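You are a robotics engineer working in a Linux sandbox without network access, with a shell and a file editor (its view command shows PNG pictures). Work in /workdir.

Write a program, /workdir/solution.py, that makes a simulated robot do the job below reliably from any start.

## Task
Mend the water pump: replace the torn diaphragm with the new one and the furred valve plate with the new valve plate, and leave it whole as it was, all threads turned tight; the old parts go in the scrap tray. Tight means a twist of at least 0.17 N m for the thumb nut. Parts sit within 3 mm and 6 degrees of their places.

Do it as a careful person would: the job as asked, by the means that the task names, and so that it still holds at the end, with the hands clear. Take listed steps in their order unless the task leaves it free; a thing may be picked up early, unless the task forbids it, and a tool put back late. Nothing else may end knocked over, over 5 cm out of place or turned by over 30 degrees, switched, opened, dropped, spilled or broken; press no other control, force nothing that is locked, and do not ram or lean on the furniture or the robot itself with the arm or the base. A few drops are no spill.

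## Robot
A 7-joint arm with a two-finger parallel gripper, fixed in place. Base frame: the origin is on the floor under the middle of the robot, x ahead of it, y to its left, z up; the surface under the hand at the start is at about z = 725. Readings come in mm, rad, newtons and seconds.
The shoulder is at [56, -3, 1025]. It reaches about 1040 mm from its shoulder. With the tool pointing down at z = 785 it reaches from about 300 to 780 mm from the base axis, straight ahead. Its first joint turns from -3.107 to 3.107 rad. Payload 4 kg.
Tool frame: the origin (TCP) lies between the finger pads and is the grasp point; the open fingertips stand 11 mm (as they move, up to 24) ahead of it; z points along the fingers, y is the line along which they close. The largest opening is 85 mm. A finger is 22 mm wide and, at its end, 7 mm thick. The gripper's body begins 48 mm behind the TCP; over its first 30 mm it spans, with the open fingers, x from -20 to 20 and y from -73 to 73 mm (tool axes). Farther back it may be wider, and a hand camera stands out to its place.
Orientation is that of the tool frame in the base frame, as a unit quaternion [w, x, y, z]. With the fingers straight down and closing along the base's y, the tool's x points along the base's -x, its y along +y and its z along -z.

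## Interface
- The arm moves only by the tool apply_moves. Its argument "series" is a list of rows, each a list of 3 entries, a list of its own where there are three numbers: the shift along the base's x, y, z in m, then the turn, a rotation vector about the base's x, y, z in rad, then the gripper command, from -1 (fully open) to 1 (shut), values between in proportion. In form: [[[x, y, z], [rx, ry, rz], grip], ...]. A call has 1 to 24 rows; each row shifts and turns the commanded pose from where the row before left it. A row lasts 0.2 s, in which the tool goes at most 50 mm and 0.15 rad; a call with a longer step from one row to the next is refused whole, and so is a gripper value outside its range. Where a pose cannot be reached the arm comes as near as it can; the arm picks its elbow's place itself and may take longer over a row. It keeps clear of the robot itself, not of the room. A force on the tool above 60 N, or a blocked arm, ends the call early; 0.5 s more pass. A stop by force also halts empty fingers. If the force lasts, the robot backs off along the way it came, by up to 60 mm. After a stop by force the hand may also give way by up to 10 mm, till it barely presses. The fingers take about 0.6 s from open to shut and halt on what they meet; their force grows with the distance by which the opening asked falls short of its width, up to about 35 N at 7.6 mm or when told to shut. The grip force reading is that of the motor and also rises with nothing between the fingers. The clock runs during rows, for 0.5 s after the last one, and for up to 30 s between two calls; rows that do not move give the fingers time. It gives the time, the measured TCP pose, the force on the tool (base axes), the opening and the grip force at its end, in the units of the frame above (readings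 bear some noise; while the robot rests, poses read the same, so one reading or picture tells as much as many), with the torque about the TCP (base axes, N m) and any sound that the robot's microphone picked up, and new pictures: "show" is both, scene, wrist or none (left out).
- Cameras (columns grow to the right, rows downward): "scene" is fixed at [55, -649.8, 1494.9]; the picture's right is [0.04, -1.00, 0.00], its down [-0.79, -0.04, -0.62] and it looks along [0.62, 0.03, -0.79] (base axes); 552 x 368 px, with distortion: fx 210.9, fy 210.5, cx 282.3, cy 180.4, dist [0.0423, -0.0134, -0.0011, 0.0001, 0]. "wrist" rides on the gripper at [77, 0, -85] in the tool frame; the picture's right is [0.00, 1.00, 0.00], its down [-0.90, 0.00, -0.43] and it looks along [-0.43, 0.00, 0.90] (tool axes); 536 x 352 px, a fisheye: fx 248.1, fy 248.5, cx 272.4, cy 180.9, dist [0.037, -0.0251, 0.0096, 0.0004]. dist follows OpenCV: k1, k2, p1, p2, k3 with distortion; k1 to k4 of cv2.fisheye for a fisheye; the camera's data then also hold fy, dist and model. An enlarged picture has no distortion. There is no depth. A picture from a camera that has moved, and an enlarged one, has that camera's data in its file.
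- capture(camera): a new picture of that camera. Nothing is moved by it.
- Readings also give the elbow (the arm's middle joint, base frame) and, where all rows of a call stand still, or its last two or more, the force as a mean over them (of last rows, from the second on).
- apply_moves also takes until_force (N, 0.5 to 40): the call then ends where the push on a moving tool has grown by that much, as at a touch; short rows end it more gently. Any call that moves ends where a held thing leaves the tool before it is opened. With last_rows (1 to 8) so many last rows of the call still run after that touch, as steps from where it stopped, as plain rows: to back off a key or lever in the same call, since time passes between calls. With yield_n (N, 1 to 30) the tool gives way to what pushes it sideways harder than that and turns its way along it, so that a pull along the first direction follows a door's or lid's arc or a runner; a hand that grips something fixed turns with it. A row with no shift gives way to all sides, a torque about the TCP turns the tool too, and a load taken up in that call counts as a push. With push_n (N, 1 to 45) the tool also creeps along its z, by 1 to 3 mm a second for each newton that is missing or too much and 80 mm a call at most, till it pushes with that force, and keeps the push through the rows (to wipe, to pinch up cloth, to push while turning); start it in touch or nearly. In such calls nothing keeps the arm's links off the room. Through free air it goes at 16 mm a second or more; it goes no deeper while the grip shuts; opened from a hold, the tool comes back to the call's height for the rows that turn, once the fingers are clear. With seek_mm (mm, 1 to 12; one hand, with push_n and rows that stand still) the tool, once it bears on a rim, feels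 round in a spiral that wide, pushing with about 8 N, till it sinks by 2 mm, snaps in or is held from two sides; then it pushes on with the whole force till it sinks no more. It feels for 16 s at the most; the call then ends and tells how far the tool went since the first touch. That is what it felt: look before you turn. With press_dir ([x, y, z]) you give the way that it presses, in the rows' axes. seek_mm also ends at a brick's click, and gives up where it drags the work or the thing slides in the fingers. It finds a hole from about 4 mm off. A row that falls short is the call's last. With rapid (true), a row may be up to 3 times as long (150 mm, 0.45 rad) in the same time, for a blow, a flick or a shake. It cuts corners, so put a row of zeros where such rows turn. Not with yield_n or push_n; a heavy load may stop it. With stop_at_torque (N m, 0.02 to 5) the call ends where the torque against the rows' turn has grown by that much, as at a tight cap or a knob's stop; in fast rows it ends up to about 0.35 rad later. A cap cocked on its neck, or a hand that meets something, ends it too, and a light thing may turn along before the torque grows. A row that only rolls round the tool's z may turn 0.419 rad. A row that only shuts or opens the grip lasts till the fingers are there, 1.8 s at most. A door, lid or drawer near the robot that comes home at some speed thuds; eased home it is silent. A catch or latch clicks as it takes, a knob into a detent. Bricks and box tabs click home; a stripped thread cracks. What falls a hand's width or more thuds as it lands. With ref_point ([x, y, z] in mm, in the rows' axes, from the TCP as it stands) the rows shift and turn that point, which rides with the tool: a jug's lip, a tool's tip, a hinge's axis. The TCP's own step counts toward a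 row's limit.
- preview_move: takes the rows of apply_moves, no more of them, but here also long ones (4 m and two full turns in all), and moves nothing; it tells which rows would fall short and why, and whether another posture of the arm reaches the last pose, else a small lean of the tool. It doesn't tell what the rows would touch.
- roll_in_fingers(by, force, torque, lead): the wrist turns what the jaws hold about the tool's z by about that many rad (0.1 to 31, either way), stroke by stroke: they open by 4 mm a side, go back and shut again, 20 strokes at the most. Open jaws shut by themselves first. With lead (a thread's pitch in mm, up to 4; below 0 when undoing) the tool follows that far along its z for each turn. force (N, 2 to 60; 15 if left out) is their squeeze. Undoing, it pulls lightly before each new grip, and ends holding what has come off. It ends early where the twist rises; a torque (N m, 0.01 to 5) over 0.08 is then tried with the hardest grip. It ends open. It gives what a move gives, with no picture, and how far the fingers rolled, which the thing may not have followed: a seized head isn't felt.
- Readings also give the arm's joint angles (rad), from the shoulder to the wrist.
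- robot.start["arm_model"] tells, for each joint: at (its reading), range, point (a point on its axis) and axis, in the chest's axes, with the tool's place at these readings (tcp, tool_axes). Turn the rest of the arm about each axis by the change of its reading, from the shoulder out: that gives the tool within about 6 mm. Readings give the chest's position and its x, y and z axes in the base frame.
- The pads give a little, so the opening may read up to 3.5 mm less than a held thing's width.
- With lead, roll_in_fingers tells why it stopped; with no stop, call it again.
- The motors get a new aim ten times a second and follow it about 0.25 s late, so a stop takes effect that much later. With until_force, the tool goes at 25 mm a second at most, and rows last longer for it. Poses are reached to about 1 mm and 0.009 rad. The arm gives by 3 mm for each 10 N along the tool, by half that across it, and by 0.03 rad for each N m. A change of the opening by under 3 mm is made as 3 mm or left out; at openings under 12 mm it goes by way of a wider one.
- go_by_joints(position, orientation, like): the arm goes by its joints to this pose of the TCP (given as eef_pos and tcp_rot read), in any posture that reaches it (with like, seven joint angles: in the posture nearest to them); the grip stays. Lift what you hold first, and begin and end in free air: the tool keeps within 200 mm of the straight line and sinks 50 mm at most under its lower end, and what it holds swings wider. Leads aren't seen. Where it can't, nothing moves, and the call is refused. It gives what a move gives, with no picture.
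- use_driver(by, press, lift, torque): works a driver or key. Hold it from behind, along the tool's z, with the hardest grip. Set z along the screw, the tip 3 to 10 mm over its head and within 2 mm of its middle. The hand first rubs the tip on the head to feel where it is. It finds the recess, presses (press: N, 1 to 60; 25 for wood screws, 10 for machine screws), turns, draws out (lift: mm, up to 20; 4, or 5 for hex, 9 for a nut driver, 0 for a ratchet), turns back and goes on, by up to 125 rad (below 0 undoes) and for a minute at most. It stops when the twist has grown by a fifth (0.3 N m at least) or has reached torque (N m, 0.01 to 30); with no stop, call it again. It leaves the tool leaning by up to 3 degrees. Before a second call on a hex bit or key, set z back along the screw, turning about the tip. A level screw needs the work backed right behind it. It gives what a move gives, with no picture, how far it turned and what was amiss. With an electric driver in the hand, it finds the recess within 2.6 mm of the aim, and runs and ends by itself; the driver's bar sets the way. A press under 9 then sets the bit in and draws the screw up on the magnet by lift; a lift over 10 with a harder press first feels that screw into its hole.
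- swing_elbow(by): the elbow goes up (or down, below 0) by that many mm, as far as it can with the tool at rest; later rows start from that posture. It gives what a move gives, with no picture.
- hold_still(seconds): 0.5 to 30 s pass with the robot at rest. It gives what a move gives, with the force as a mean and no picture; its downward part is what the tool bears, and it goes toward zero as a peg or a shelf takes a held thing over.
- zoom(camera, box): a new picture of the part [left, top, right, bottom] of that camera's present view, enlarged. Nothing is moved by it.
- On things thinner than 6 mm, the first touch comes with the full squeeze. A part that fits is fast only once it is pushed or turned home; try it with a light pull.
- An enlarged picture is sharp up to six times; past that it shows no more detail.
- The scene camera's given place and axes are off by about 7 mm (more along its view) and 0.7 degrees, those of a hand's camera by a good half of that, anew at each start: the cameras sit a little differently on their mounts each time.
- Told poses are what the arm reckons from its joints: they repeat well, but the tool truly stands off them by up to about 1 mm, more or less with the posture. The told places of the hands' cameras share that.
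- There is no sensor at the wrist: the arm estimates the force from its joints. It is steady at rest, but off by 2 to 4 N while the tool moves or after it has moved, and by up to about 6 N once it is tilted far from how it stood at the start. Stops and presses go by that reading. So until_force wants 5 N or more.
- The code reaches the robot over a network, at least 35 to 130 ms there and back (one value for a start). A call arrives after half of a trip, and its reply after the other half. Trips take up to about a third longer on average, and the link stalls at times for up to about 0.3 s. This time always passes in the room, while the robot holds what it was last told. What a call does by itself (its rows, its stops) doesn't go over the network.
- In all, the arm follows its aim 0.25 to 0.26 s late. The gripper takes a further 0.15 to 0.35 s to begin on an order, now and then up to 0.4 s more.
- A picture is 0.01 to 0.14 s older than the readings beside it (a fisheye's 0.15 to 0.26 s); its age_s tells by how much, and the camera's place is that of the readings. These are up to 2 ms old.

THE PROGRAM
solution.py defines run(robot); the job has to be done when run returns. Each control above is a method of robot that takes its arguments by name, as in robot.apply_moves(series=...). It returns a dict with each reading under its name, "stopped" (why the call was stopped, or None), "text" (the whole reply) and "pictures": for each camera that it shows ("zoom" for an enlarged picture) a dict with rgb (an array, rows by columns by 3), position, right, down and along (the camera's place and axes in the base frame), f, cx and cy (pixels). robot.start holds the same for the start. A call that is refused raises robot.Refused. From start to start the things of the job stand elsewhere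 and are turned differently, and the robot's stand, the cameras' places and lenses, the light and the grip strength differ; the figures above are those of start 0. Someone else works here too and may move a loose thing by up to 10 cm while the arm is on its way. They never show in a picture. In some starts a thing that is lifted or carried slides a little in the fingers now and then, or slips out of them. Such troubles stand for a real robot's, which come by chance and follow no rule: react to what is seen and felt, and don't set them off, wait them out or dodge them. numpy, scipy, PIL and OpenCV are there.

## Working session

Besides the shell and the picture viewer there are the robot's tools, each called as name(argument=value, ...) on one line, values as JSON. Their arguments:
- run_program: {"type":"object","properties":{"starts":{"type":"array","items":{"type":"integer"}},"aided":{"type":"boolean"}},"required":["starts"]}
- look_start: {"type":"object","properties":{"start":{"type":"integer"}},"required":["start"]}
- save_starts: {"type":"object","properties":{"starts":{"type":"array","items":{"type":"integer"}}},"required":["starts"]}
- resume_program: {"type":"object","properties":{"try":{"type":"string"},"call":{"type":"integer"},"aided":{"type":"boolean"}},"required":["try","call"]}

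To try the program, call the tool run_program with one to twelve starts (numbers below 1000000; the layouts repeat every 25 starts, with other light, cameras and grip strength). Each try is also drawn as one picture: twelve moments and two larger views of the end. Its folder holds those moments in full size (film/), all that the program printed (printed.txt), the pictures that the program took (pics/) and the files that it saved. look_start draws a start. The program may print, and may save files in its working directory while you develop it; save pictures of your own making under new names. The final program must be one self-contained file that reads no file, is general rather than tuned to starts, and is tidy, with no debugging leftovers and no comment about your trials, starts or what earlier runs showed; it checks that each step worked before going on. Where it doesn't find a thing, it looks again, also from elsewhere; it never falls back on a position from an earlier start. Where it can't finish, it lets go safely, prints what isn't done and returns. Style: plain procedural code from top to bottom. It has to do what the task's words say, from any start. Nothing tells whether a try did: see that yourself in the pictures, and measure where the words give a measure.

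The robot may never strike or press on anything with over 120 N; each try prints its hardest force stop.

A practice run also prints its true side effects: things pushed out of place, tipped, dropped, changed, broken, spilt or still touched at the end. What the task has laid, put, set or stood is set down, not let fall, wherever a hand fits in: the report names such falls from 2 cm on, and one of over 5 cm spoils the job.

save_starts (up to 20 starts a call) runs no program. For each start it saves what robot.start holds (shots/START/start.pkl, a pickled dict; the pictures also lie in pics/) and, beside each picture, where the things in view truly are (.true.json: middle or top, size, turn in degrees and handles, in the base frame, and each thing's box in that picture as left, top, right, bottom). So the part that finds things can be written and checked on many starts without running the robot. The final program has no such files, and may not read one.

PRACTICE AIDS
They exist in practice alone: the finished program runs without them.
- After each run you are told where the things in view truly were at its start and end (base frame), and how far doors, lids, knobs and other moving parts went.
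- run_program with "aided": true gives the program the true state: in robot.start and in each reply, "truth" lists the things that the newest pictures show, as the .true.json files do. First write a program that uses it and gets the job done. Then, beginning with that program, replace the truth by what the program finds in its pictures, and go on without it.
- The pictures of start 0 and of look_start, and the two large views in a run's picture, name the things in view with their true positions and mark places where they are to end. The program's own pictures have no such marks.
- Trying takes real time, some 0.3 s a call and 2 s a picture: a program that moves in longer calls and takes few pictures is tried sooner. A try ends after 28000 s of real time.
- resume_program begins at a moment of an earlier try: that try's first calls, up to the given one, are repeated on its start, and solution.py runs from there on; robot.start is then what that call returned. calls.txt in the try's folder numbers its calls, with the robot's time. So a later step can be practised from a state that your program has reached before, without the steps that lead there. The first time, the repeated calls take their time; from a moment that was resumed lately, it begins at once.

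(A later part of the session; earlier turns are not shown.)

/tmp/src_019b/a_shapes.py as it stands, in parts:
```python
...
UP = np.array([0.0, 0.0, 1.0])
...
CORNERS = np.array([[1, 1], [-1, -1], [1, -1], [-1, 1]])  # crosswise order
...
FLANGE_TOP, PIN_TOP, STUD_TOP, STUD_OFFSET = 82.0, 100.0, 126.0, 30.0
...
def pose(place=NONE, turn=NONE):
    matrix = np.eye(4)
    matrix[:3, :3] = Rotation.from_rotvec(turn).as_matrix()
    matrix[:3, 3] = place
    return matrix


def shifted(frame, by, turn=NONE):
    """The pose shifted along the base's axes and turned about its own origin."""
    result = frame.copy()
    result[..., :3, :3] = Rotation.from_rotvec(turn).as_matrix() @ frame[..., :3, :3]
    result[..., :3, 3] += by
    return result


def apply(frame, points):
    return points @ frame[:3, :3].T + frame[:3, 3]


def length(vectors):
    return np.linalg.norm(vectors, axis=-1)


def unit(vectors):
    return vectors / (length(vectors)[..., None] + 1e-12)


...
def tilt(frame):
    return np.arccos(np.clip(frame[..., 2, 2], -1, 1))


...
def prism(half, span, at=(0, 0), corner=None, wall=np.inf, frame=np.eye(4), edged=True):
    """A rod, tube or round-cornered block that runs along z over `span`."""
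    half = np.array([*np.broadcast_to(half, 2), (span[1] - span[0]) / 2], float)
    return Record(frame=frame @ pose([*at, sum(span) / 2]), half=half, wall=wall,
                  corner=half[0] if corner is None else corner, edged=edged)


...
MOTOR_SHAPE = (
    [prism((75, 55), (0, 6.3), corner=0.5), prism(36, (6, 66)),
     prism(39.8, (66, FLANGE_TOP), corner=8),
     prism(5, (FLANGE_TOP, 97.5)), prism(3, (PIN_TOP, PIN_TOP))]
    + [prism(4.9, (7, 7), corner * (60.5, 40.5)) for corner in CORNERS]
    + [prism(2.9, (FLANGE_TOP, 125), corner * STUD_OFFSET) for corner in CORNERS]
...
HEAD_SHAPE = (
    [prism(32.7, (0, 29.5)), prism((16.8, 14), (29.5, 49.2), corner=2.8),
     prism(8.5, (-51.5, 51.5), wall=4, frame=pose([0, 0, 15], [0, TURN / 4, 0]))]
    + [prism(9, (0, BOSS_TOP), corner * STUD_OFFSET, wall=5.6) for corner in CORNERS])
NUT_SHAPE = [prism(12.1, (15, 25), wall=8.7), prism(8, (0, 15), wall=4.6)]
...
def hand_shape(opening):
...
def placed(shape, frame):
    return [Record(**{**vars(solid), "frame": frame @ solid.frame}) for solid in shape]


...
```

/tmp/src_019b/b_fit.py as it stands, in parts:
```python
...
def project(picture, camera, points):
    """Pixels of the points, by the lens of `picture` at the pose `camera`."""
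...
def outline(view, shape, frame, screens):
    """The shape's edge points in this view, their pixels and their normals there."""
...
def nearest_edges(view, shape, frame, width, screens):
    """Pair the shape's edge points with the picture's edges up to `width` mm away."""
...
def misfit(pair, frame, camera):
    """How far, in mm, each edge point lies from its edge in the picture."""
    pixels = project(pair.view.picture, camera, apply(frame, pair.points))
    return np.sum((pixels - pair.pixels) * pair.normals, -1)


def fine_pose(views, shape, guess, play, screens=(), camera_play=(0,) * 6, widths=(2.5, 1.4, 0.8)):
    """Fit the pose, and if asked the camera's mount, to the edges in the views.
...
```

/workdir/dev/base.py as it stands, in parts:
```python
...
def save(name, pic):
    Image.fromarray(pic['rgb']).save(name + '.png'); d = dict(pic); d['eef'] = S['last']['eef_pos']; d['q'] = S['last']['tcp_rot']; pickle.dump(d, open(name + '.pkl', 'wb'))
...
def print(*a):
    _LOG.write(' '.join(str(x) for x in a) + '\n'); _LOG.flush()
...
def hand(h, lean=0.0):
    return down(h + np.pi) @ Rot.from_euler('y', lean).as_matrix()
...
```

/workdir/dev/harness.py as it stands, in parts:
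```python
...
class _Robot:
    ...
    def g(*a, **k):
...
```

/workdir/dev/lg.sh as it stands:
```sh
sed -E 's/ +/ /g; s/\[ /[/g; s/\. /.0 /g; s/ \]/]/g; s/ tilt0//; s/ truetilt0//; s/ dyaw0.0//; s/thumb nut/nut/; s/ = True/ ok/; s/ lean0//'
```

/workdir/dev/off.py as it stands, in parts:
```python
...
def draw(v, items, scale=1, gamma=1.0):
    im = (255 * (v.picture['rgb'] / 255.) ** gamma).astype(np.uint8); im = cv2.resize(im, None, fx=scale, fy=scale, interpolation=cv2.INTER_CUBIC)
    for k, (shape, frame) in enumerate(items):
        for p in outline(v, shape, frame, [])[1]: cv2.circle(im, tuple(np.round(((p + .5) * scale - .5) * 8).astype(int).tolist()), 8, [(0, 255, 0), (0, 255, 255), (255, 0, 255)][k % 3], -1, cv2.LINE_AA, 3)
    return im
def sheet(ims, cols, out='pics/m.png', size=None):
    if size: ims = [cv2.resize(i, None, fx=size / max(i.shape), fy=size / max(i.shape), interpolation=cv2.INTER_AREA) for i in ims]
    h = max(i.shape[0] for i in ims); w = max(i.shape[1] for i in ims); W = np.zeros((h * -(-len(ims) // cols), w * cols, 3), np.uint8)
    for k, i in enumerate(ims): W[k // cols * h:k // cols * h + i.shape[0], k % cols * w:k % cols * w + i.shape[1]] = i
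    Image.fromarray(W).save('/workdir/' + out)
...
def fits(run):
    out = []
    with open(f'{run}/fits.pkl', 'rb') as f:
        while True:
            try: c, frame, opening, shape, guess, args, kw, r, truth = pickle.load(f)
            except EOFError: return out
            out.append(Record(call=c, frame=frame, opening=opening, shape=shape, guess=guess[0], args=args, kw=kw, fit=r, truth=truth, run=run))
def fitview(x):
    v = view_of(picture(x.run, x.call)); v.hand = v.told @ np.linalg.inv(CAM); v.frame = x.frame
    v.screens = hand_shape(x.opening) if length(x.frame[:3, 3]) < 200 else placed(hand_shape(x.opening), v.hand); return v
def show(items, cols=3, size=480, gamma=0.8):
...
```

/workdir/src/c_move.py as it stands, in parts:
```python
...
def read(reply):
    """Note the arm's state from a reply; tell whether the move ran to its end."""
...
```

```bash
cd /workdir && cat > dev/t18.py <<'EOF'
import re, glob, sys, numpy as np
np.set_printoptions(precision=1, suppress=True, linewidth=200)
rows = []
for run in sorted(sum([glob.glob(f'runs/{k}_*') for k in sys.argv[1:]], [])):
    goal = None; L = open(run + '/log.txt').read().split('\n')
    table = float(re.search(r'table (\d+\.\d)', '\n'.join(L)).group(1))
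    for i, l in enumerate(L):
        m = re.search(r'- lower thumb nut.*= (\w+) at\[([^\]]*)\] tilt(\d+)(?: err\[([^\]]*)\])?.*hand\[([^\]]*)\]', l)
        if m:
            at = np.array(m.group(2).split(), float)
            if at[2] < 800: continue
            err = np.array(m.group(4).split(), float) if m.group(4) else np.full(3, np.nan)
            st = next((x for x in L[i:i + 12] if 'STROKES' in x), '')
            rows.append((at[2] - 12.5 - (table + 121), at[2] - err[2], run[5:], m.group(1), err, l.count('F['), st.split('STROKES')[-1][:70]))
rows.sort(key=lambda r: r[0])
print(len(rows), 'left pct', np.percentile([r[0] for r in rows], [0, 5, 25, 50, 75, 95, 100]), 'true', np.unique(np.round([r[1] for r in rows]), return_counts=True))
for r in rows[:3] + rows[-16:]: print(f'{r[0]:.1f} {r[1]:.0f}', *r[2:])
EOF
python3 dev/t18.py 020 019 013 012; grep -E "calibrate|feel_h|refresh pump" runs/020_start126/log.txt | sh dev/lg.sh | cut -c1-120 | awk 'NR<4 || NR>14'
```

```text
147 left pct [-1.2 -1.  -0.5 -0.3  0.1 19.6 20.5] true (array([858., 859., 861., 862., 877., 878., 879.]), array([116,   1,   7,   7,   1,   4,  11]))
-1.2 858 020_start126 True [-0.6  1.4 -0.4] 2  -5.0(857,-92) -4.6(857,4) -4.6(856,98) -4.6(855,-166) -4.6(854,-67) -
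-1.1 858 019_start101 True [-0.3  1.2 -0.6] 1  -4.6(857,-82) -4.7(857,10) -4.6(856,105) -4.6(855,-156) -4.7(854,-63)
-1.1 858 020_start183 True [-0.2  0.5 -0.3] 2  -4.5(857,-52) -4.4(857,55) -4.4(856,162) -4.4(855,-86) -4.5(854,17) -
18.8 878 019_start110 False [-0.1  0.9 -0.6] 2  -4.3(858,-117) -4.0(857,16) -4.1(857,139) -4.1(856,-95) -4.1(855,29) 
19.0 878 019_start107 False [-0.7  0.3 -0.2] 2  -4.5(858,-46) -4.3(857,65) -4.3(856,177) -4.3(856,-68) -4.3(855,46) -
19.1 879 020_start126 False [-1.2  1.6 -1.1] 2  -5.0(857,-92) -4.6(857,4) -4.6(856,98) -4.6(855,-166) -4.6(854,-67) -
19.3 879 012_start56 False [ 0.4  0.4 -0.7] 0  -3.2(858,53) -5.7(857,84) -4.4(856,-170) -4.5(856,-66) -4.5(855,36) -
19.4 877 019_start110 False [-1.4  1.1  1. ] 2 
19.4 879 019_start110 False [-1.4  1.4 -1. ] 2  -4.3(858,-117) -4.0(857,16) -4.1(857,139) -4.1(856,-95) -4.1(855,29) 
19.4 879 020_start85 False [-0.9  1.5 -1.8] 2  -4.5(858,-27) -4.4(857,82) -4.3(856,-167) -4.4(856,-55) -4.3(855,57) 
19.6 879 019_start101 False [-0.1  1.2 -0.9] 2  -5.0(857,-113) -5.0(856,-39) -5.0(856,36) -4.9(855,114) -5.0(854,-171
19.6 878 020_start100 False [-0.3  1.1  0.2] 2  -4.7(857,-126) -4.8(857,-41) -4.7(856,48) -4.8(855,134) -4.8(854,-140
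19.6 879 020_start127 False [-0.7  1.6 -1.3] 2  -4.5(858,-87) -4.6(857,11) -4.6(856,105) -4.6(856,-156) -4.5(855,-55)
19.7 878 012_start60 False [-0.7  0.1  0.5] 0  -2.9(858,4) -4.1(857,129) -4.0(857,-95) -4.0(856,37) -4.0(855,172) -4
19.8 879 019_start104 False [ 0.4  1.1 -0.6] 2  -4.5(857,-24) -4.5(857,81) -4.5(856,-177) -4.5(855,-75) -4.5(854,29) 
19.8 879 020_start53 False [-0.   1.5 -0.8] 2  -4.8(857,-116) -4.8(856,-26) -4.8(856,58) -4.8(855,144) -4.8(854,-134
19.9 879 019_start100 False [-1.2  1.3 -0.5] 2  -4.9(858,-115) -4.7(857,-22) -4.7(856,68) -4.7(855,160) -4.7(855,-110
20.2 879 019_start110 False [-0.2  0.4 -0.2] 2 
20.5 879 020_start54 False [-1.2 -0.1 -0.2] 2  -4.9(857,-77) -4.2(857,39) -4.2(856,156) -4.2(855,-85) -4.2(855,35) -
 21 #10 - feel_height ok table 725.3 F[-0.5,-0.1,0.4]z880.9 F[-0.4,0.7,-0.2]z881.1 36s
 46 #28 - calibrate ok at[364.4 -533.4 788.3] err[0.4 0.6 0.3] dyaw-0.0 mount [-0.9 -1.3 -6.0] [-1.0 -1.9 -4.2] q0.72@14
 67 #44 - refresh pump ok at[364.4 -534.0 788.3] err[0.4 0.0 0.3] dyaw-0.1 q0.66@44 
 735 #314 - refresh pump head ok at[566.0 -313.6 749.8] err[0.0 0.4 -0.2] dyaw0.1 q0.67@314 
 747 #323 - refresh pump ok at[364.7 -533.2 788.6] err[0.7 0.8 0.6] dyaw0.2 q0.66@323 
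 760 #331 - refresh pump ok at[364.4 -533.3 788.8] err[0.4 0.7 0.8] dyaw-0.2 q0.65@331 
 760 #331 - refresh pump head ok at[365.2 -533.4 831.8] err[0.2 0.6 -0.2] dyaw-0.0 q0.68@331 
 776 #345 - refresh pump ok at[364.8 -533.5 788.5] err[0.8 0.5 0.5] dyaw-0.1 q0.69@345 
 784 #352 - refresh pump ok at[364.4 -533.8 788.6] err[0.4 0.2 0.6] dyaw-0.1 q0.68@352 
 921 #389 - refresh pump ok at[363.5 -532.8 788.8] err[-0.5 0.2 0.8] dyaw-0.0 q0.51@389 
 939 #404 - refresh pump ok at[362.6 -532.6 788.4] err[-1.4 0.4 0.4] q0.47@404 
 1096 #446 - refresh pump ok at[362.2 -532.9 788.5] err[-0.8 0.1 0.5] dyaw0.1 q0.49@446 
 1114 #461 - refresh pump ok at[362.6 -532.9 788.4] err[-0.4 0.1 0.4] dyaw0.1 q0.43@461 
 1316 #511 - refresh pump ok at[362.4 -533.1 788.5] err[-0.6 -0.1 0.5] dyaw0.6 q0.50@511 
 1332 #523 - refresh pump ok at[361.9 -533.3 788.5] err[-1.1 -0.3 0.5] dyaw-0.0 q0.51@523 
```

```bash
cd /workdir && python3 - <<'EOF'
exec(open('dev/off.py').read())
show([('020_start126', 523), ('020_start126', 524), ('020_start126', 549), ('020_start126', 554)], 2, 560)
EOF
sed -n 525,535p runs/020_start126/calls.txt
```

```text
525 1333.0 s apply_moves
526 1333.8 s apply_moves
527 1336.0 s apply_moves
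528 1336.7 s apply_moves
529 1341.8 s apply_moves
530 1343.9 s apply_moves
531 1344.6 s apply_moves
532 1345.4 s apply_moves
533 1346.1 s apply_moves
534 1346.9 s apply_moves
535 1347.6 s apply_moves
```

View /workdir/pics/m.png

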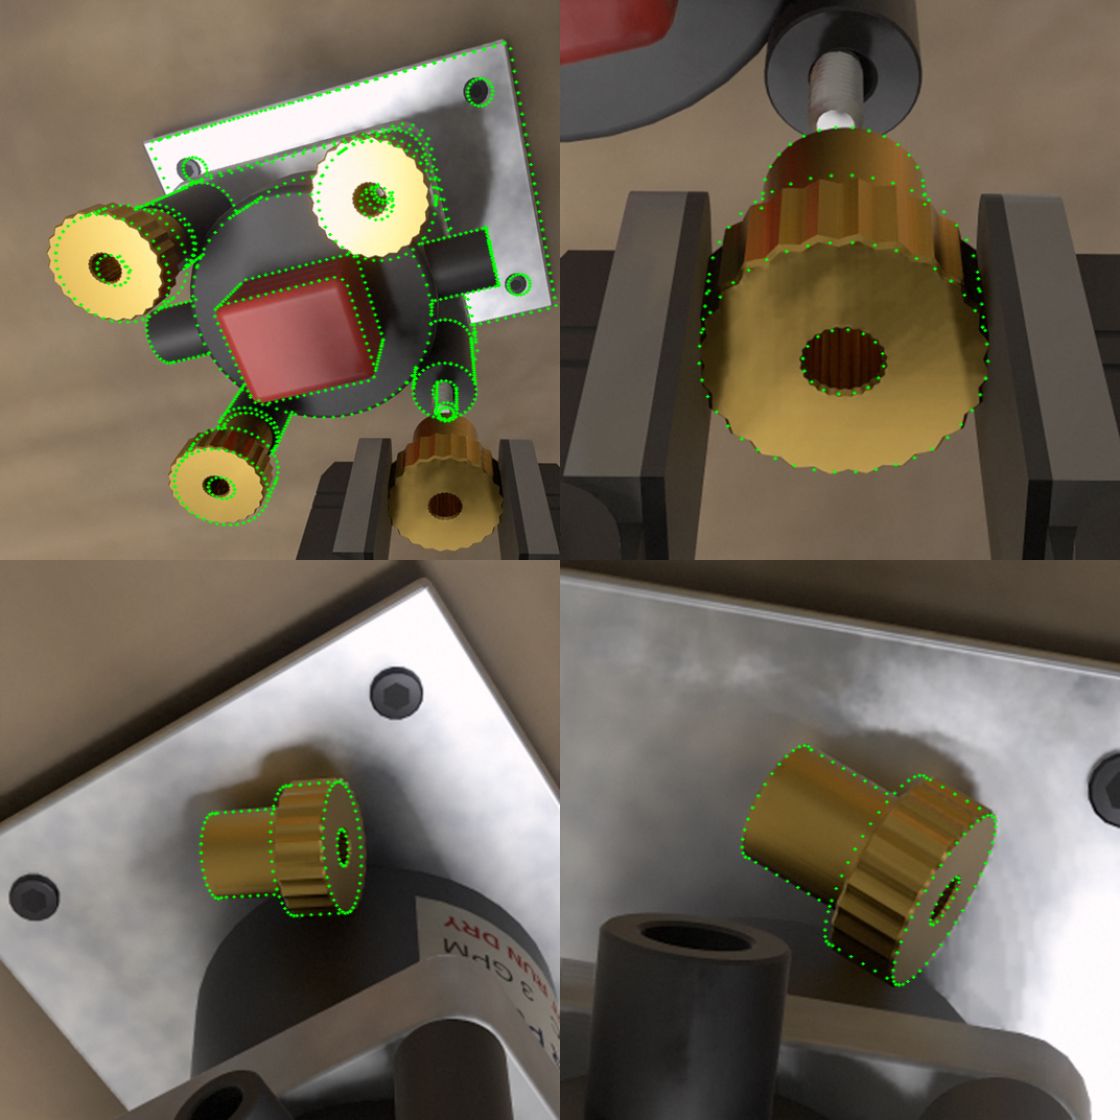

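```bash
cd /workdir && sed -i 's/^for r in rows\[:3\].*/for r in [r for r in rows if r[0] < 10][-22:]: print(f"{r[0]:.1f} {r[1]:.0f}", *r[2:])/' dev/t18.py && python3 dev/t18.py 020 019 013 012; grep -h "lower thumb nut  = False" runs/0{19,20}_*/log.txt | sh dev/lg.sh | cut -c1-190 | head -8;  grep -h "lower thumb nut  = True" runs/020_start125/log.txt | sh dev/lg.sh | cut -c1-190 | tail -4
```

```text
147 left pct [-1.2 -1.  -0.5 -0.3  0.1 19.6 20.5] true (array([858., 859., 861., 862., 877., 878., 879.]), array([116,   1,   7,   7,   1,   4,  11]))
0.1 858 020_start53 True [0.3 0.7 0.5] 1  -4.6(857,-103) -4.6(857,-6) -4.6(856,93) -4.5(855,-166) -4.5(854,-65)
0.1 858 020_start85 True [-0.7  0.4 -0.1] 1  -4.2(857,-20) -4.4(857,89) -4.4(856,-163) -4.4(855,-54) -4.4(855,52) 
0.1 858 020_start85 True [-0.2  1.  -0.1] 1  -3.9(857,-54) -4.0(857,79) -4.0(856,-150) -4.0(855,-18) -4.0(855,113)
0.2 858 013_start85 True [-0.3  0.4  0. ] 1  -5.2(858,179) -5.2(857,-119) -5.2(856,-56) -5.2(855,7) -5.2(854,71) -
0.2 858 013_start85 True [-0.2 -0.  -0. ] 1  -5.0(858,110) -5.0(857,-179) -5.1(856,-108) -5.1(855,-39) -5.1(854,32
0.2 858 020_start54 True [-1.2  0.5  0.5] 1  -4.9(857,-77) -4.2(857,39) -4.2(856,156) -4.2(855,-85) -4.2(855,35) -
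0.3 858 012_start54 True [-0.6  0.8  0.6] 0  -2.5(858,-55) -4.2(857,66) -4.2(857,-174) -4.2(856,-55) -4.2(855,65) 
0.4 858 019_start110 True [-0.6  0.8  1. ] 1  -4.6(857,-44) -4.4(857,66) -4.4(856,175) -4.4(855,-75) -4.4(855,36) -
1.7 861 020_start126 True [-0.9  1.1 -0.5] 1 
2.0 862 020_start85 True [-0.7  1.6 -2.2] 1  -4.5(858,-27) -4.4(857,82) -4.3(856,-167) -4.4(856,-55) -4.3(855,57) 
2.1 861 019_start100 True [-0.   1.3 -0.3] 1  -4.9(858,-115) -4.7(857,-22) -4.7(856,68) -4.7(855,160) -4.7(855,-110
2.1 861 020_start54 True [-1.3  1.1 -0.6] 1  -4.5(858,-27) -4.5(857,77) -4.4(856,-177) -4.4(856,-72) -4.5(855,31) 
2.2 862 019_start104 True [-0.   0.9 -1.2] 1  -4.4(858,-54) -4.2(857,65) -4.2(856,-175) -4.2(856,-55) -4.2(855,64) 
2.2 861 020_start58 True [-0.5  0.5  0.3] 1  -4.5(858,-35) -4.4(857,71) -4.4(856,-177) -4.4(856,-71) -4.4(855,36) 
2.2 861 019_start106 True [-0.4  0.5  0.1] 1  -4.6(858,-35) -4.5(857,68) -4.5(856,172) -4.4(856,-81) -4.5(855,26) -
2.2 862 019_start107 True [-1.2  0.9 -1. ] 1  -4.5(858,-46) -4.3(857,65) -4.3(856,177) -4.3(856,-68) -4.3(855,46) -
2.3 861 020_start53 True [-0.1  1.4 -0.3] 1  -4.8(858,-101) -4.8(857,-16) -4.8(856,64) -4.9(855,150) -4.9(855,-128
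2.4 862 020_start127 True [-1.2  1.5 -1.5] 2  -4.5(858,-87) -4.6(857,11) -4.6(856,105) -4.6(856,-156) -4.5(855,-55)
2.5 861 012_start53 True [ 0.   0.2 -0.1] 0  -2.8(858,47) -4.6(857,144) -4.5(857,-114) -4.6(856,-16) -4.5(855,84) 
2.6 862 019_start103 True [-1.4  0.6 -2.5] 2  -4.5(858,-109) -4.5(857,-10) -4.5(856,92) -4.5(856,-166) -4.5(855,-65
2.6 862 019_start110 True [-0.5  1.1 -0.8] 1  -4.3(858,-117) -4.0(857,16) -4.1(857,139) -4.1(856,-95) -4.1(855,29) 
3.0 862 012_start55 True [ 0.6  1.3 -0.7] 0  -2.6(861,-70) -4.8(858,12) -4.8(857,94) -4.8(856,-180) -4.8(855,-94) 
```

```bash
cd /workdir && cat > dev/t19.py <<'EOF'
import re, glob, sys, numpy as np
np.set_printoptions(precision=2, suppress=True, linewidth=200)
rows = []
def vec(l, key):
    m = re.search(key + r'\[([^\]]*)\]', l); return np.array(m.group(1).split(), float) if m else np.full(3, np.nan)
for run in sorted(sum([glob.glob(f'runs/{k}_*') for k in sys.argv[1:]], [])):
    L = open(run + '/log.txt').read().split('\n')
    table = float(re.search(r'table (\d+\.\d)', '\n'.join(L)).group(1)); last = {}
    for i, l in enumerate(L):
        for k in ('refresh pump ', 'check_hold', 'take_hold', 'refresh thumb', '- lift'):
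            if k in l and 'head' not in l: last[k] = l
        if '> put_on' in l: stud = int(l.split()[-1]); n = 0
        if '- lower thumb nut' in l and vec(l, ' at')[2] > 800:
            at = vec(l, ' at'); left = at[2] - 12.5 - table - 121; n += 1
            o = at[:2] - (60, 0); o /= np.linalg.norm(o); R = np.array([[o[0], o[1], 0], [-o[1], o[0], 0], [0, 0, 1]])
            rows.append([left < 1, stud, n, int(run.split('start')[1])] + [x for k in ('refresh thumb', 'take_hold', '- lift', 'check_hold', 'refresh pump ') for x in R @ vec(last[k], ' err')] + list(R @ vec(l, ' err')))
A = np.array(rows, float)
print('            on table       take_hold      lift       check_hold      pump       lower')
for ok in (1, 0):
    B = A[A[:, 0] == ok]; print(ok, len(B), np.nanmean(B[:, 4:], 0)); print('  sd', np.nanstd(B[:, 4:], 0))
F = A[A[:, 2] == 1]
print('first tries by stud', [(s, int((F[:, 1] == s).sum()), round(F[F[:, 1] == s, 0].mean(), 2)) for s in range(4)])
print('by start', {int(s): ''.join('.x'[int(1 - k)] for k in A[A[:, 3] == s, 0]) for s in np.unique(A[:, 3])})
EOF
python3 dev/t19.py 020 019
```

```text
            on table       take_hold      lift       check_hold      pump       lower
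1 74 [-0.46  0.06  0.37 -0.44  0.12 -0.63 -0.58  0.01 -0.09 -0.79  0.17 -0.31 -0.26  0.16  0.27 -0.96  0.16  0.14]
  sd [0.46 0.55 0.46 0.46 0.59 0.46 0.58 0.61 0.54 0.47 0.58 0.69 0.54 0.6  0.48 0.43 0.56 0.56]
0 26 [-0.31 -0.04  0.23 -0.23 -0.14 -0.77 -0.79 -0.19 -0.23 -1.13  0.01 -0.75 -0.12  0.15  0.25 -1.23  0.06 -0.71]
  sd [0.42 0.49 0.41 0.4  0.46 0.41 0.49 0.48 0.68 0.45 0.41 0.65 0.43 0.53 0.44 0.48 0.52 0.76]
first tries by stud [(0, 22, np.float64(0.68)), (1, 22, np.float64(0.82)), (2, 21, np.float64(0.81)), (3, 21, np.float64(0.86))]
by start {53: '.xx..', 54: 'x..x.', 56: '....', 58: '.x..', 85: '.xx..', 100: 'xx....x.', 101: '.x...', 102: '....', 103: '...x', 104: 'x.x..', 105: '....', 106: 'x...', 107: 'xx...', 109: '....', 110: 'xxxxx...', 111: '....', 125: '....', 126: 'x...x', 127: '..xx.', 128: '....', 183: '....'}
```

```bash
cd /workdir && cat > dev/t20.py <<'EOF'
exec(open('/workdir/dev/off.py').read())
import re
from multiprocessing import Pool
def vec(l, key):
    m = re.search(key + r'\[([^\]]*)\]', l); return np.array(m.group(1).split(), float) if m else np.full(3, np.nan)
STUD = [prism(2.9, (115, 125)), prism(2, (STUD_TOP, STUD_TOP))]
BOSS = [prism(9, (82, 115), wall=5.6)]
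def one(run):
    L = open(run + '/log.txt').read().split('\n'); X = fits(run); last = {}; out = []
    table = float(re.search(r'table (\d+\.\d)', '\n'.join(L)).group(1))
    for l in L:
        for k in ('refresh pump ', 'check_hold'):
            if k in l and 'head' not in l: last[k] = l
        if '> put_on' in l: stud = int(l.split()[-1]); n = 0
        if '- lower thumb nut' in l and vec(l, ' at')[2] > 800:
            n += 1; left = vec(l, ' at')[2] - 12.5 - table - 121
            if n > 2: continue
            cp, ch = (int(re.search(r'@(\d+)', last[k]).group(1)) for k in ('refresh pump ', 'check_hold'))
            xp = [x for x in X if x.call == cp][-1]; xh = [x for x in X if x.call == ch][-1]
            v = fitview(xh); hand = v.hand; v.frame = hand @ v.frame; v.screens = placed(hand_shape(xh.opening), hand)
            nut = hand @ xh.fit.pose; g = xp.fit.pose @ pose([*CORNERS[stud] * 30, 0])
            f = fine_pose([v], STUD, g, (2, 2, 0, 0, 0, 0), placed(NUT_SHAPE, nut), widths=(1.2, .8, .5)); b = fine_pose([v], BOSS, g, (2, 2, 0, 0, 0, 0), placed(NUT_SHAPE, nut) + placed(STUD, g), widths=(1.2, .8, .5))
            R = hand[:3, :3].T
            used = vec(last['check_hold'], ' at')
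            out.append(([left < 1, int(run.split('start')[1]), stud, *(R @ (f.pose - g)[:3, 3])[:2], *(R @ (b.pose - g)[:3, 3])[:2], *(R @ (apply(nut, UP * 12.5) - used)), *np.degrees(xh.fit.pose[:2, 2]), *(R @ (vec(l, ' at') - g[:3, 3]))[:2], f.share, b.share], draw(v, [(STUD + BOSS, g), (NUT_SHAPE, nut)])))
    return out
res = sum(Pool(8).map(one, sorted(glob.glob('/workdir/runs/020_*') + glob.glob('/workdir/runs/019_*'))), [])
A = np.array([r[0] for r in res], float)
print('ok start stud | stud-model xy | boss-model xy | nutfit-used xyz | tilt xy | final nut est - stud model xy | shares')
for ok in (1, 0):
    B = A[A[:, 0] == ok]; print(len(B), B.mean(0)[3:]); print('sd', B.std(0)[3:])
print(A[A[:, 0] == 0][:, 1:])
np.save('/tmp/t20.npy', A)
sheet([r[1][:r[1].shape[0] * 2 // 5, r[1].shape[1] // 4:r[1].shape[1] * 3 // 4] for r in res if not r[0][0]][:12], 4, size=320)
EOF
python3 dev/t20.py
```

```text
ok start stud | stud-model xy | boss-model xy | nutfit-used xyz | tilt xy | final nut est - stud model xy | shares
74 [ 0.25  0.    0.23 -0.19 -0.31 -0.01  0.23 -0.47 -0.04 -0.81  0.05  0.57  0.7 ]
sd [0.31 0.31 0.39 0.4  0.25 0.25 0.38 0.4  0.22 1.16 0.89 0.06 0.05]
23 [ 0.16 -0.02  0.29 -0.11 -0.02 -0.1  -0.03 -0.56  0.03 -0.71 -0.01  0.55  0.7 ]
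sd [0.24 0.4  0.36 0.25 0.25 0.26 0.42 0.38 0.19 1.28 0.91 0.05 0.04]
[[100.     0.     0.2    0.12   0.2   -0.09  -0.02  -0.4   -0.28  -0.05  -0.01   0.11  -0.55   0.53   0.73]
 [100.     0.     0.13  -0.23   0.26  -0.44   0.05   0.33  -0.25  -0.47   0.07  -0.28  -0.51   0.51   0.73]
 [101.     1.     0.16   0.1    0.7   -0.23  -0.39   0.22   0.95  -0.79   0.14  -0.4    0.18   0.65   0.77]
 [103.     3.     0.16   0.49   0.04  -0.04  -0.02  -0.18  -0.39   0.06   0.04  -0.29   1.44   0.56   0.71]
 [104.     0.     0.63  -0.12   0.78  -0.2    0.04  -0.15  -0.2   -0.58   0.22  -1.29   0.76   0.5    0.72]
 [104.     2.    -0.01  -0.39   0.75  -0.44   0.03  -0.08  -0.11  -0.44   0.03   1.17   0.24   0.59   0.64]
 [106.     0.     0.32   0.09   0.5   -0.5    0.19  -0.11  -0.4   -0.33   0.14   0.13  -0.39   0.44   0.65]
 [107.     0.     0.22  -0.46   0.4    0.05   0.01  -0.24   0.3   -0.43  -0.14  -1.63  -0.11   0.57   0.65]
 [107.     0.     0.44  -0.34   0.16   0.1   -0.35  -0.46   0.28  -0.42  -0.12  -0.29  -0.66   0.51   0.68]
 [110.     0.    -0.39   0.29  -0.65  -0.36   0.13  -0.02   0.2   -0.52  -0.16  -0.95  -1.3    0.48   0.69]
 [110.     0.    -0.1    0.08  -0.32  -0.57   0.02  -0.22  -0.47  -0.83   0.    -3.37  -0.87   0.5    0.68]
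 [100.     3.     0.05  -0.15   0.66  -0.25   0.14  -0.02  -0.67  -0.52  -0.26   0.92  -0.23   0.56   0.66]
 [126.     0.    -0.4    0.97  -0.12   0.3   -0.17  -0.59   0.28  -0.76  -0.12  -1.35  -1.43   0.6    0.68]
 [126.     3.     0.29  -0.79   0.01  -0.11  -0.27  -0.25  -0.08  -0.44  -0.27  -0.4   -1.76   0.6    0.73]
 [127.     2.     0.28  -0.2    0.21   0.25  -0.35  -0.28   0.65  -0.89   0.33  -0.06   0.88   0.62   0.76]
 [127.     2.     0.38  -0.34   0.32   0.06   0.34   0.43  -0.03  -1.88   0.53  -2.9    1.45   0.59   0.75]
 [ 53.     1.     0.18  -0.31   0.08  -0.17  -0.08  -0.45   0.24  -0.66  -0.08  -0.66  -0.12   0.59   0.73]
 [ 53.     2.     0.17  -0.63   0.53  -0.14  -0.26  -0.3    0.58  -0.89  -0.14   0.07  -0.15   0.59   0.72]
 [ 54.     0.    -0.11   0.47   0.17   0.09  -0.26  -0.04   0.03  -0.28   0.24  -0.23   0.77   0.53   0.68]
 [ 54.     2.     0.2   -0.1    0.03  -0.11  -0.32   0.07   0.06  -0.49  -0.     0.65  -0.65   0.45   0.71]
 [ 58.     1.     0.51   0.4    0.43   0.44   0.17   0.26  -0.12  -0.81   0.09  -0.51   1.55   0.6    0.67]
 [ 85.     1.     0.19   0.45   0.66   0.08   0.6    0.14  -0.52  -0.39   0.15  -0.57   1.13   0.58   0.67]
 [ 85.     1.     0.17   0.13   0.79  -0.16   0.4    0.04  -0.75  -0.17   0.13  -4.25   0.13   0.57   0.69]]
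```

View /workdir/pics/m.png

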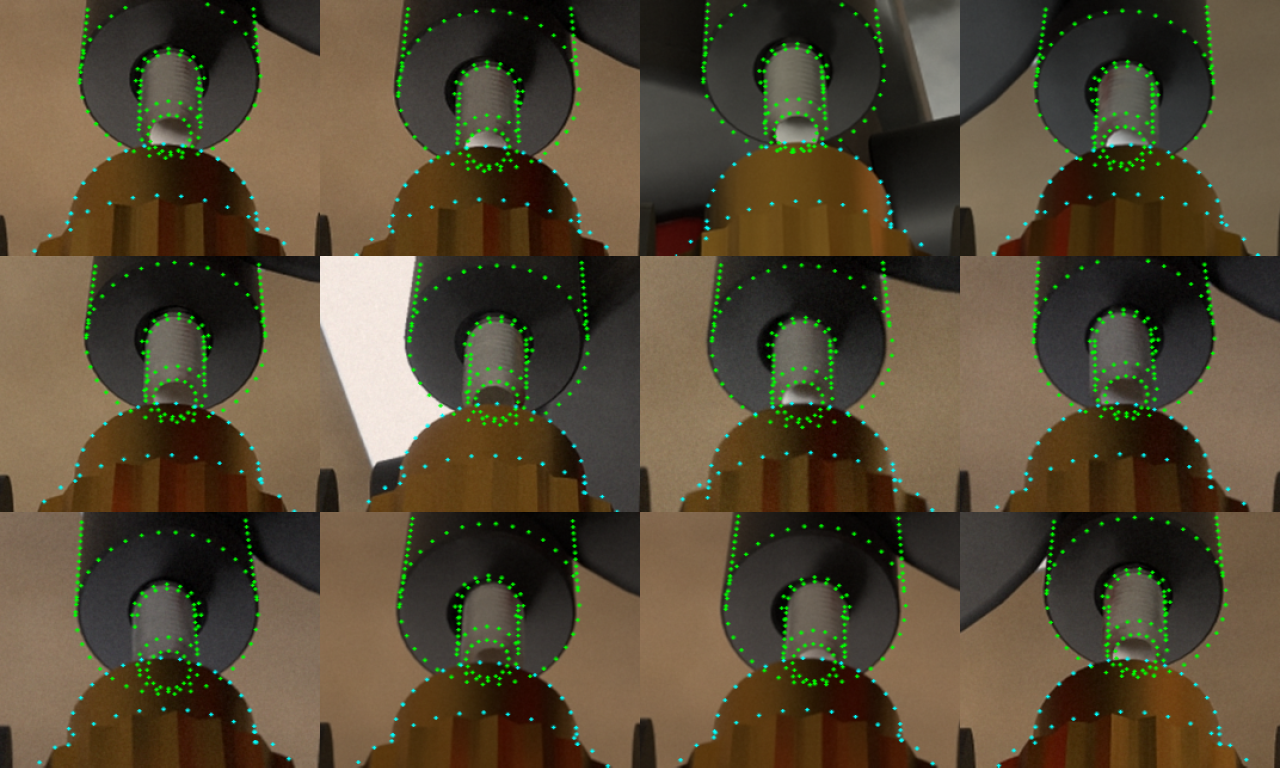

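```bash
cd /workdir && sed -i "s/\*(R @ (vec(l, ' at') - g\[:3, 3\]))\[:2\], f.share, b.share/*(R @ (vec(l, ' at') - apply(g, UP * 133)))[:2], left, l.count('F[')/; s/^print(A\[A\[:, 0\] == 0\]\[:, 1:\])/print(A[A[:, 0] == 0][:, [1, 2, 12, 13, 14, 15]]); print(np.percentile(A[A[:,0]==1][:, 12:14], [0, 10, 50, 90, 100], axis=0))/" dev/t20.py && python3 dev/t20.py
```

```text
ok start stud | stud-model xy | boss-model xy | nutfit-used xyz | tilt xy | final nut est - stud model xy | shares
74 [ 0.25  0.    0.23 -0.19 -0.31 -0.01  0.23 -0.47 -0.04 -0.58  0.   -0.43  1.01]
sd [0.31 0.31 0.39 0.4  0.25 0.25 0.38 0.4  0.22 0.41 0.31 0.33 0.42]
23 [ 0.16 -0.02  0.29 -0.11 -0.02 -0.1  -0.03 -0.56  0.03 -0.14 -0.09 11.3   1.61]
sd [0.24 0.4  0.36 0.25 0.25 0.26 0.42 0.38 0.19 0.41 0.3  8.74 0.49]
[[100.     0.     0.37  -0.29  19.9    2.  ]
 [100.     0.    -0.14  -0.33   2.1    1.  ]
 [101.     1.    -0.52  -0.07  19.6    2.  ]
 [103.     3.    -0.04   0.34   2.6    2.  ]
 [104.     0.    -0.1    0.17   2.2    1.  ]
 [104.     2.     0.61   0.4   19.8    2.  ]
 [106.     0.    -0.44   0.06   2.2    1.  ]
 [107.     0.    -0.21   0.27  19.     2.  ]
 [107.     0.    -0.42   0.02   2.2    1.  ]
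 [110.     0.    -0.58  -0.31  20.2    2.  ]
 [110.     0.    -0.49   0.02  19.4    2.  ]
 [100.     3.     0.68  -0.52  19.6    2.  ]
 [126.     0.    -0.65  -0.41  19.1    2.  ]
 [126.     3.    -0.1   -0.88   1.7    1.  ]
 [127.     2.     0.33  -0.38  19.6    2.  ]
 [127.     2.     0.14  -0.31   2.4    2.  ]
 [ 53.     1.    -0.7    0.15   2.3    1.  ]
 [ 53.     2.     0.25   0.11  19.8    2.  ]
 [ 54.     0.     0.03   0.03  20.5    2.  ]
 [ 54.     2.    -0.19  -0.34   2.1    1.  ]
 [ 58.     1.    -0.07  -0.03   2.2    1.  ]
 [ 85.     1.     0.06   0.14  19.4    2.  ]
 [ 85.     1.    -0.97   0.05   2.     1.  ]]
[[-1.15 -1.  ]
 [-1.06 -0.4 ]
 [-0.6  -0.01]
 [ 0.03  0.38]
 [ 0.69  0.67]]
```

```bash
cd /workdir && cat dev/t8.py | head -50; grep -E "plan|RAISED" runs/020_start126/log.txt | tail -8 | sh dev/lg.sh | cut -c1-150; python3 - <<'EOF'
exec(open('/workdir/dev/off.py').read())
X = fits('runs/020_start126')
for x in X:
    if x.call in (549, 554) and x.fit.share > .6: print(x.call, apply(x.fit.pose, UP * 12.5), x.fit.pose[:3, 2], x.frame[:3, 3])
print([t for t in X[-1].truth if 'nut' in t['name'] or 'motor' in t['name']])
EOF
```

```text
from t7 import *
rng = np.random.default_rng(int(sys.argv[1])); kind, slope = sys.argv[2], float(sys.argv[3])
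for s in range(12):
    scene(s); out = []
    th = room.nuts[0] if kind == 'nut' else new_disc('d', 10, None); th.on = None
    for n in room.nuts[1:1 + rng.integers(4)]: n.on = None; n.pose = spare_place(n).frames[0]
    while len(out) < 3:
        xy = room.pump.pose[:2, 3] + rng.normal(0, 150, 2); k = np.unravel_index(length(room.cells[..., :2] - xy).argmin(), room.top.shape)
        f = drop_at(th, xy, slope, rng.uniform(0, TURN)) if room.top[k] else None
        if f is None: continue
        th.pose = f; t0 = time.time(); steps = []
        try:
            while tilt(th.pose) > 0.2 and len(steps) < 6:
                pl = way_down(th); c = plan(th, pl); steps.append(f'{np.degrees(tilt(c.goal)):.0f}'); th.pose = c.goal
                if 0.2 < tilt(th.pose) < 3:
                    m = centre(th); th.pose = pose(m, unit(np.cross(UP, th.pose[:3, 2])) * (th.lying - tilt(th.pose))) @ pose(-m) @ th.pose
                    th.pose = shifted(th.pose, UP * (725 - apply(th.pose, th.skin)[:, 2].min()))
        except Stuck: steps.append(f'STUCK u{(centre(th) - centre(room.pump)) @ U:.0f} v{(centre(th) - centre(room.pump)) @ V:.0f} out{length((centre(th) - SHOULDER)[:2]):.0f}')
        out.append('>'.join(steps))
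    print(s, ' | '.join(out), flush=True)
 934 #401 - plan nut slope0 lean 0>1 roll 0.3>0.0 goal[363.4 -575.1 846.9] 0s
 939 #405 - plan nut slope0 lean 1>1 roll 0.0>0.1 goal[362.5 -575.1 846.4] 0s
 1096 #446 - plan nut slope0 lean 0>0 roll -0.0>-0.1 goal[404.5 -533.6 846.5] 0s
 1114 #462 - plan nut slope0 lean 0>1 roll -0.1>-0.1 goal[404.9 -533.6 846.4] 0s
 1316 #511 - plan nut slope0 lean 0>0 roll -0.2>0.1 goal[319.8 -533.0 846.4] 0s
 1360 #538 < tighten RAISED Slipped('a nut fell off its stud') hand[318.9 -532.4 883.0] j7=-1.77/-2.34 w=0.0
 1404 #554 - plan nut slope0 NONE 0s
 1404 #554 < put_on RAISED Stuck("the hand can't get at the nut") hand[318.8 -522.0 911.3] lean6 j7=-0.62/-1.19 w=85.1
549 [ 327.45 -560.15  736.23] [-0.4   0.89  0.23] [ 135.19 -594.12 1078.73]
554 [ 323.18 -560.69  743.12] [-0.42  0.87  0.25] [ 276.73 -579.56 1007.84]
[{'name': 'thumb nut', 'centre': [364.0, -491.0, 852.0], 'size': [25.0, 25.0, 25.0], 'yaw': -38.0, 'tilt': 0, 'foot_top_z': [840.0, 865.0]}, {'name': 'thumb nut', 'centre': [406.0, -534.0, 852.0], 'size': [25.0, 25.0, 25.0], 'yaw': -39.0, 'tilt': 0, 'foot_top_z': [840.0, 865.0]}, {'name': 'thumb nut', 'centre': [323.0, -561.0, 746.0], 'size': [25.0, 25.0, 25.0], 'yaw': -19.0, 'tilt': 75, 'foot_top_z': [728.0, 764.0]}, {'name': 'thumb nut', 'centre': [363.0, -576.0, 852.0], 'size': [25.0, 25.0, 25.0], 'yaw': -42.0, 'tilt': 0, 'foot_top_z': [840.0, 865.0]}, {'name': 'pump motor', 'centre': [363.0, -533.0, 788.0], 'size': [150.0, 110.0, 126.0], 'yaw': -136.0, 'tilt': 0, 'foot_top_z': [725.0, 851.0]}]
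```

```bash
cd /workdir && python3 - <<'EOF'
exec(open('/workdir/dev/off.py').read())
X = fits('runs/020_start126'); P = [x for x in X if x.call == 523][-1].fit.pose
P = pose([363.1, -533.2, 725], UP * np.radians(-135.6)) 
ims = []
for c in (549, 554):
    v = fitview([x for x in X if x.call == c][0]); ims.append(draw(v, [(MOTOR_SHAPE, P), ([prism((75, 55), (10, 10), corner=.5)], P)], gamma=.6))
sheet(ims, 2, size=700)
import re
for run in sorted(glob.glob('runs/01[0-9]_*') + glob.glob('runs/020_*')):
    try: L = open(run + '/log.txt').read()
    except OSError: continue
    for m in re.finditer(r'< find (\w+ \w+).*True =  at\[([^\]]*)\] tilt(\d+) err\[([^\]]*)\].*truetilt(\w+)', L):
        at, e = (np.array(m.group(k).split(), float) for k in (2, 4))
        if length(e) < 10 and 'nut' in m.group(1) and (at - e)[2] > 738: print(run, m.group(1), at, e, m.group(3), m.group(5))
EOF
```

```text
runs/013_start82 thumb nut [ 314.3 -298.5  736. ] [-3.7  7.5 -4. ] 75 104
runs/013_start82 thumb nut [ 314.2 -298.6  736.2] [-3.8  7.4 -3.8] 75 104
runs/013_start82 thumb nut [ 314.  -298.5  736.2] [-4.   7.5 -3.8] 75 104
runs/013_start82 thumb nut [ 312.1 -305.3  736.1] [-5.9  0.7 -3.9] 75 104
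runs/013_start82 thumb nut [ 313.9 -298.4  736.1] [-4.1  7.6 -3.9] 75 104
runs/013_start82 thumb nut [ 314.2 -298.4  736.1] [-3.8  7.6 -3.9] 75 104
runs/013_start82 thumb nut [ 314.2 -298.5  736.1] [-3.8  7.5 -3.9] 75 104
runs/013_start82 thumb nut [ 314.3 -298.3  736. ] [-3.7  7.7 -4. ] 75 104
runs/013_start82 thumb nut [ 314.4 -298.3  736.2] [-3.6  7.7 -3.8] 75 104
runs/013_start82 thumb nut [ 314.3 -298.5  736.2] [-3.7  7.5 -3.8] 75 104
runs/013_start82 thumb nut [ 314.5 -298.2  736. ] [-3.5  7.8 -4. ] 75 104
runs/013_start82 thumb nut [ 314.2 -298.3  735.9] [-3.8  7.7 -4.1] 75 104
runs/013_start82 thumb nut [ 314.4 -298.5  736.1] [-3.6  7.5 -3.9] 75 104
runs/013_start82 thumb nut [ 314.4 -298.4  736.1] [-3.6  7.6 -3.9] 75 104
runs/013_start82 thumb nut [ 314.2 -298.3  736. ] [-3.8  7.7 -4. ] 75 104
runs/013_start82 thumb nut [ 314.4 -298.4  736. ] [-3.6  7.6 -4. ] 75 104
runs/013_start82 thumb nut [ 314.5 -298.3  735.9] [-3.5  7.7 -4.1] 75 104
runs/013_start82 thumb nut [ 314.5 -298.6  736.2] [-3.5  7.4 -3.8] 75 104
runs/013_start86 thumb nut [ 326.3 -515.5  868.9] [ 0.3 -0.5 -0.1] 0 0
runs/020_start126 thumb nut [ 323.3 -560.7  742.5] [ 0.3  0.3 -3.5] 75 75
```

View /workdir/pics/m.png

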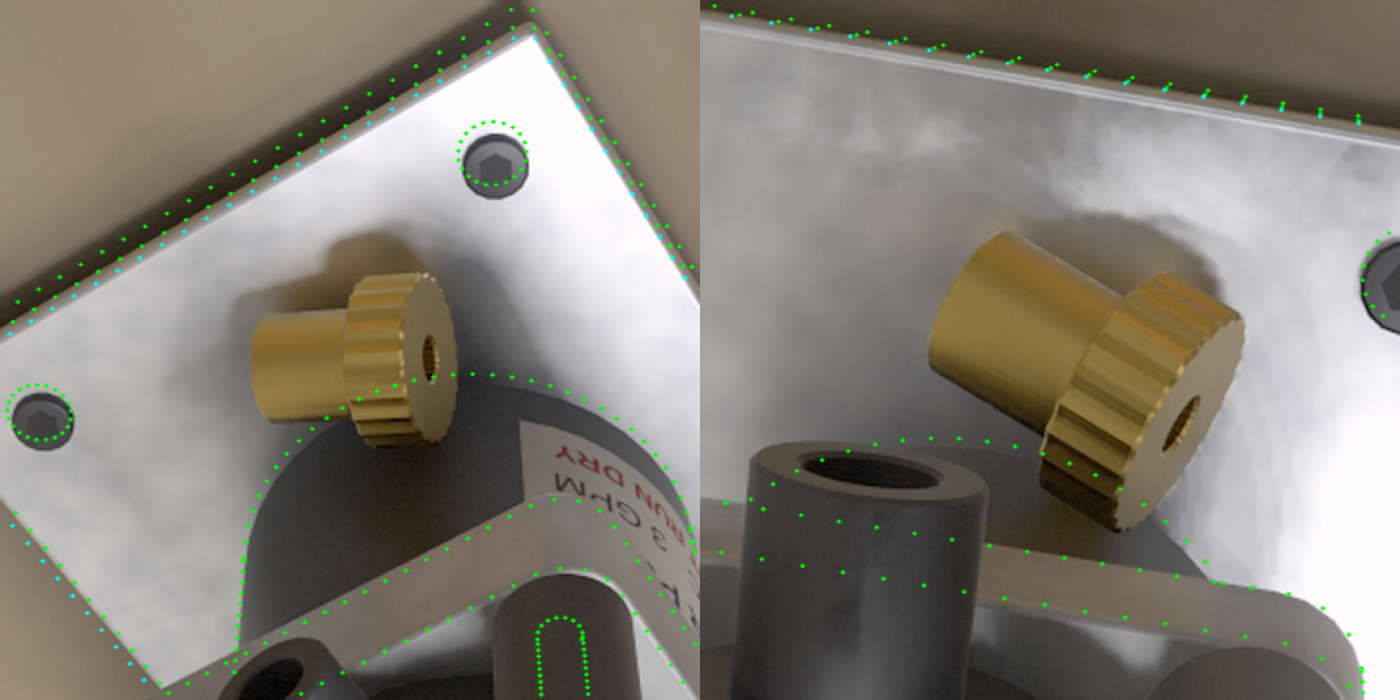

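```bash
cd /workdir && cat > dev/t21.py <<'EOF'
exec(open('/workdir/dev/off.py').read())
from multiprocessing import Pool
NAMES = 'px py pz sx sy sz sr mr fh fz0 fc hr hz bx by bz nr nz kr'.split()
P0 = np.array([74.2, 54.2, 10, 60, 40, 10.5, 4.8, 35.3, 39.8, 66, 8, 32.7, 29.5, 16.8, 14, 49.2, 12.1, 25, 3.4])
def model(p):
    px, py, pz, sx, sy, sz, sr, mr, fh, fz0, fc, hr, hz, bx, by, bz, nr, nz, kr = p
    m = [prism((px, py), (0, pz), corner=0.5), prism(mr, (pz, fz0)), prism(fh, (fz0, 82), corner=fc)] + [prism(sr, (sz, sz), c * (sx, sy)) for c in CORNERS]
    h = [prism(hr, (0, hz)), prism((bx, by), (hz, bz), corner=2.8)] + HEAD_SHAPE[2:]
    n = [prism(nr, (15, nz), wall=nr - kr), NUT_SHAPE[1]]
    return m + placed(h, pose(UP * 82)) + sum([placed(n, pose([*(c * 30), 115])) for c in CORNERS], [])
def prep(a):
    run, p, st, width = a
    X = [x for x in fits(run) if x.args[0] == 22][:5]; vs = [fitview(x) for x in X]
    if st is None:
        P = np.array([t for t in X[0].truth if t['name'] == 'pump head'][0]['centre']); frame = pose(U * round(P @ U / 5) * 5 + V * round(P @ V / 5) * 5 + UP * 725, UP * np.radians(-135))
        import re
        m = re.search(r'mount \[([^\]]*)\] \[([^\]]*)\]', open(run + '/log.txt').read()); mount = pose(np.array(m.group(1).split(), float), np.radians(np.array(m.group(2).split(), float) / 10))
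    else: frame, mount = st
    S = model(p)
    for v in vs: v.frame = v.told @ mount
    f = fine_pose(vs, S, frame, (3, 3, 0, 0, 0, .03), camera_play=(3, 3, 3, .01, .01, .01), widths=(width, .8)); frame, mount = f.pose, mount @ f.mount
    J, K, R, W = [], [], [], []
    for v in vs:
        v.frame = v.told @ mount
        g = fine_pose([v], S, frame, (.4, .4, .3, .001, .001, .001), widths=(.8,)).pose
        pr = nearest_edges(v, S, g, width, ()); r = misfit(pr, g, v.frame)
        from scipy.spatial import cKDTree
        px0 = project(v.picture, v.frame, apply(g, pr.points)); cols = []; n0 = unit(pr.normals)
        for k in range(len(p)):
            q = p.copy(); q[k] += .15; _, px, nn = outline(v, model(q), g, ())
            key = lambda px, n: np.c_[px, 8 * (n[:, 0] ** 2 - n[:, 1] ** 2), 16 * n[:, 0] * n[:, 1]]
            d, i = cKDTree(key(px, nn)).query(key(px0, n0)); c = np.sum((px[i] - px0) * pr.normals, -1) / .15; cols.append(np.where(np.abs(c) < 2, c, 0))
        J.append(np.array(cols).T); R.append(r); W.append(pr.weights / np.sqrt(1 + (r / .25) ** 2))
        K.append(np.array([(misfit(pr, g, v.frame @ pose(e[:3], e[3:])) - r) for e in np.eye(6) * [.1, .1, .1, .001, .001, .001]] + [misfit(pr, shifted(g, e[:3], e[3:]), v.frame) - r for e in (np.eye(6) * [.1, .1, .1, .001, .001, .001])[[0, 1, 5]]]).T))
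    J, K, R, W = map(np.concatenate, (J, K, R, W)); J, K, R = J * W[:, None], K * W[:, None], R * W
    Q = np.linalg.qr(K)[0]; J -= Q @ (Q.T @ J); R -= Q @ (Q.T @ R)
    return (frame, mount), J.T @ J, J.T @ R, f.share
runs = sorted(glob.glob('/workdir/runs/020_*')); p = P0.copy(); st = [None] * len(runs); pool = Pool(8)
free = [k for k, n in enumerate(NAMES) if n not in sys.argv[1:]]
for it in range(6):
    res = pool.map(prep, [(r, p, s, 1.2 if it < 2 else .8) for r, s in zip(runs, st)]); st = [r[0] for r in res]
    H = sum(r[1] for r in res)[np.ix_(free, free)]; b = sum(r[2] for r in res)[free]
    p[free] -= 1.3 * np.linalg.solve(H + 3 * np.eye(len(free)), b)
    print(round(np.mean([r[3] for r in res]), 3), ' '.join(f'{n}={x:.2f}' for n, x in zip(NAMES, p)), np.mean([s[1][:3, 3] for s in st], 0), flush=True)
EOF
time python3 dev/t21.py nz
```

```text
  File "/workdir/dev/t21.py", line 34
    K.append(np.array([(misfit(pr, g, v.frame @ pose(e[:3], e[3:])) - r) for e in np.eye(6) * [.1, .1, .1, .001, .001, .001]] + [misfit(pr, shifted(g, e[:3], e[3:]), v.frame) - r for e in (np.eye(6) * [.1, .1, .1, .001, .001, .001])[[0, 1, 5]]]).T))
                                                                                                                                                                                                                                                        ^
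SyntaxError: unmatched ')'

real	0m0.019s
user	0m0.015s
sys	0m0.004s
```

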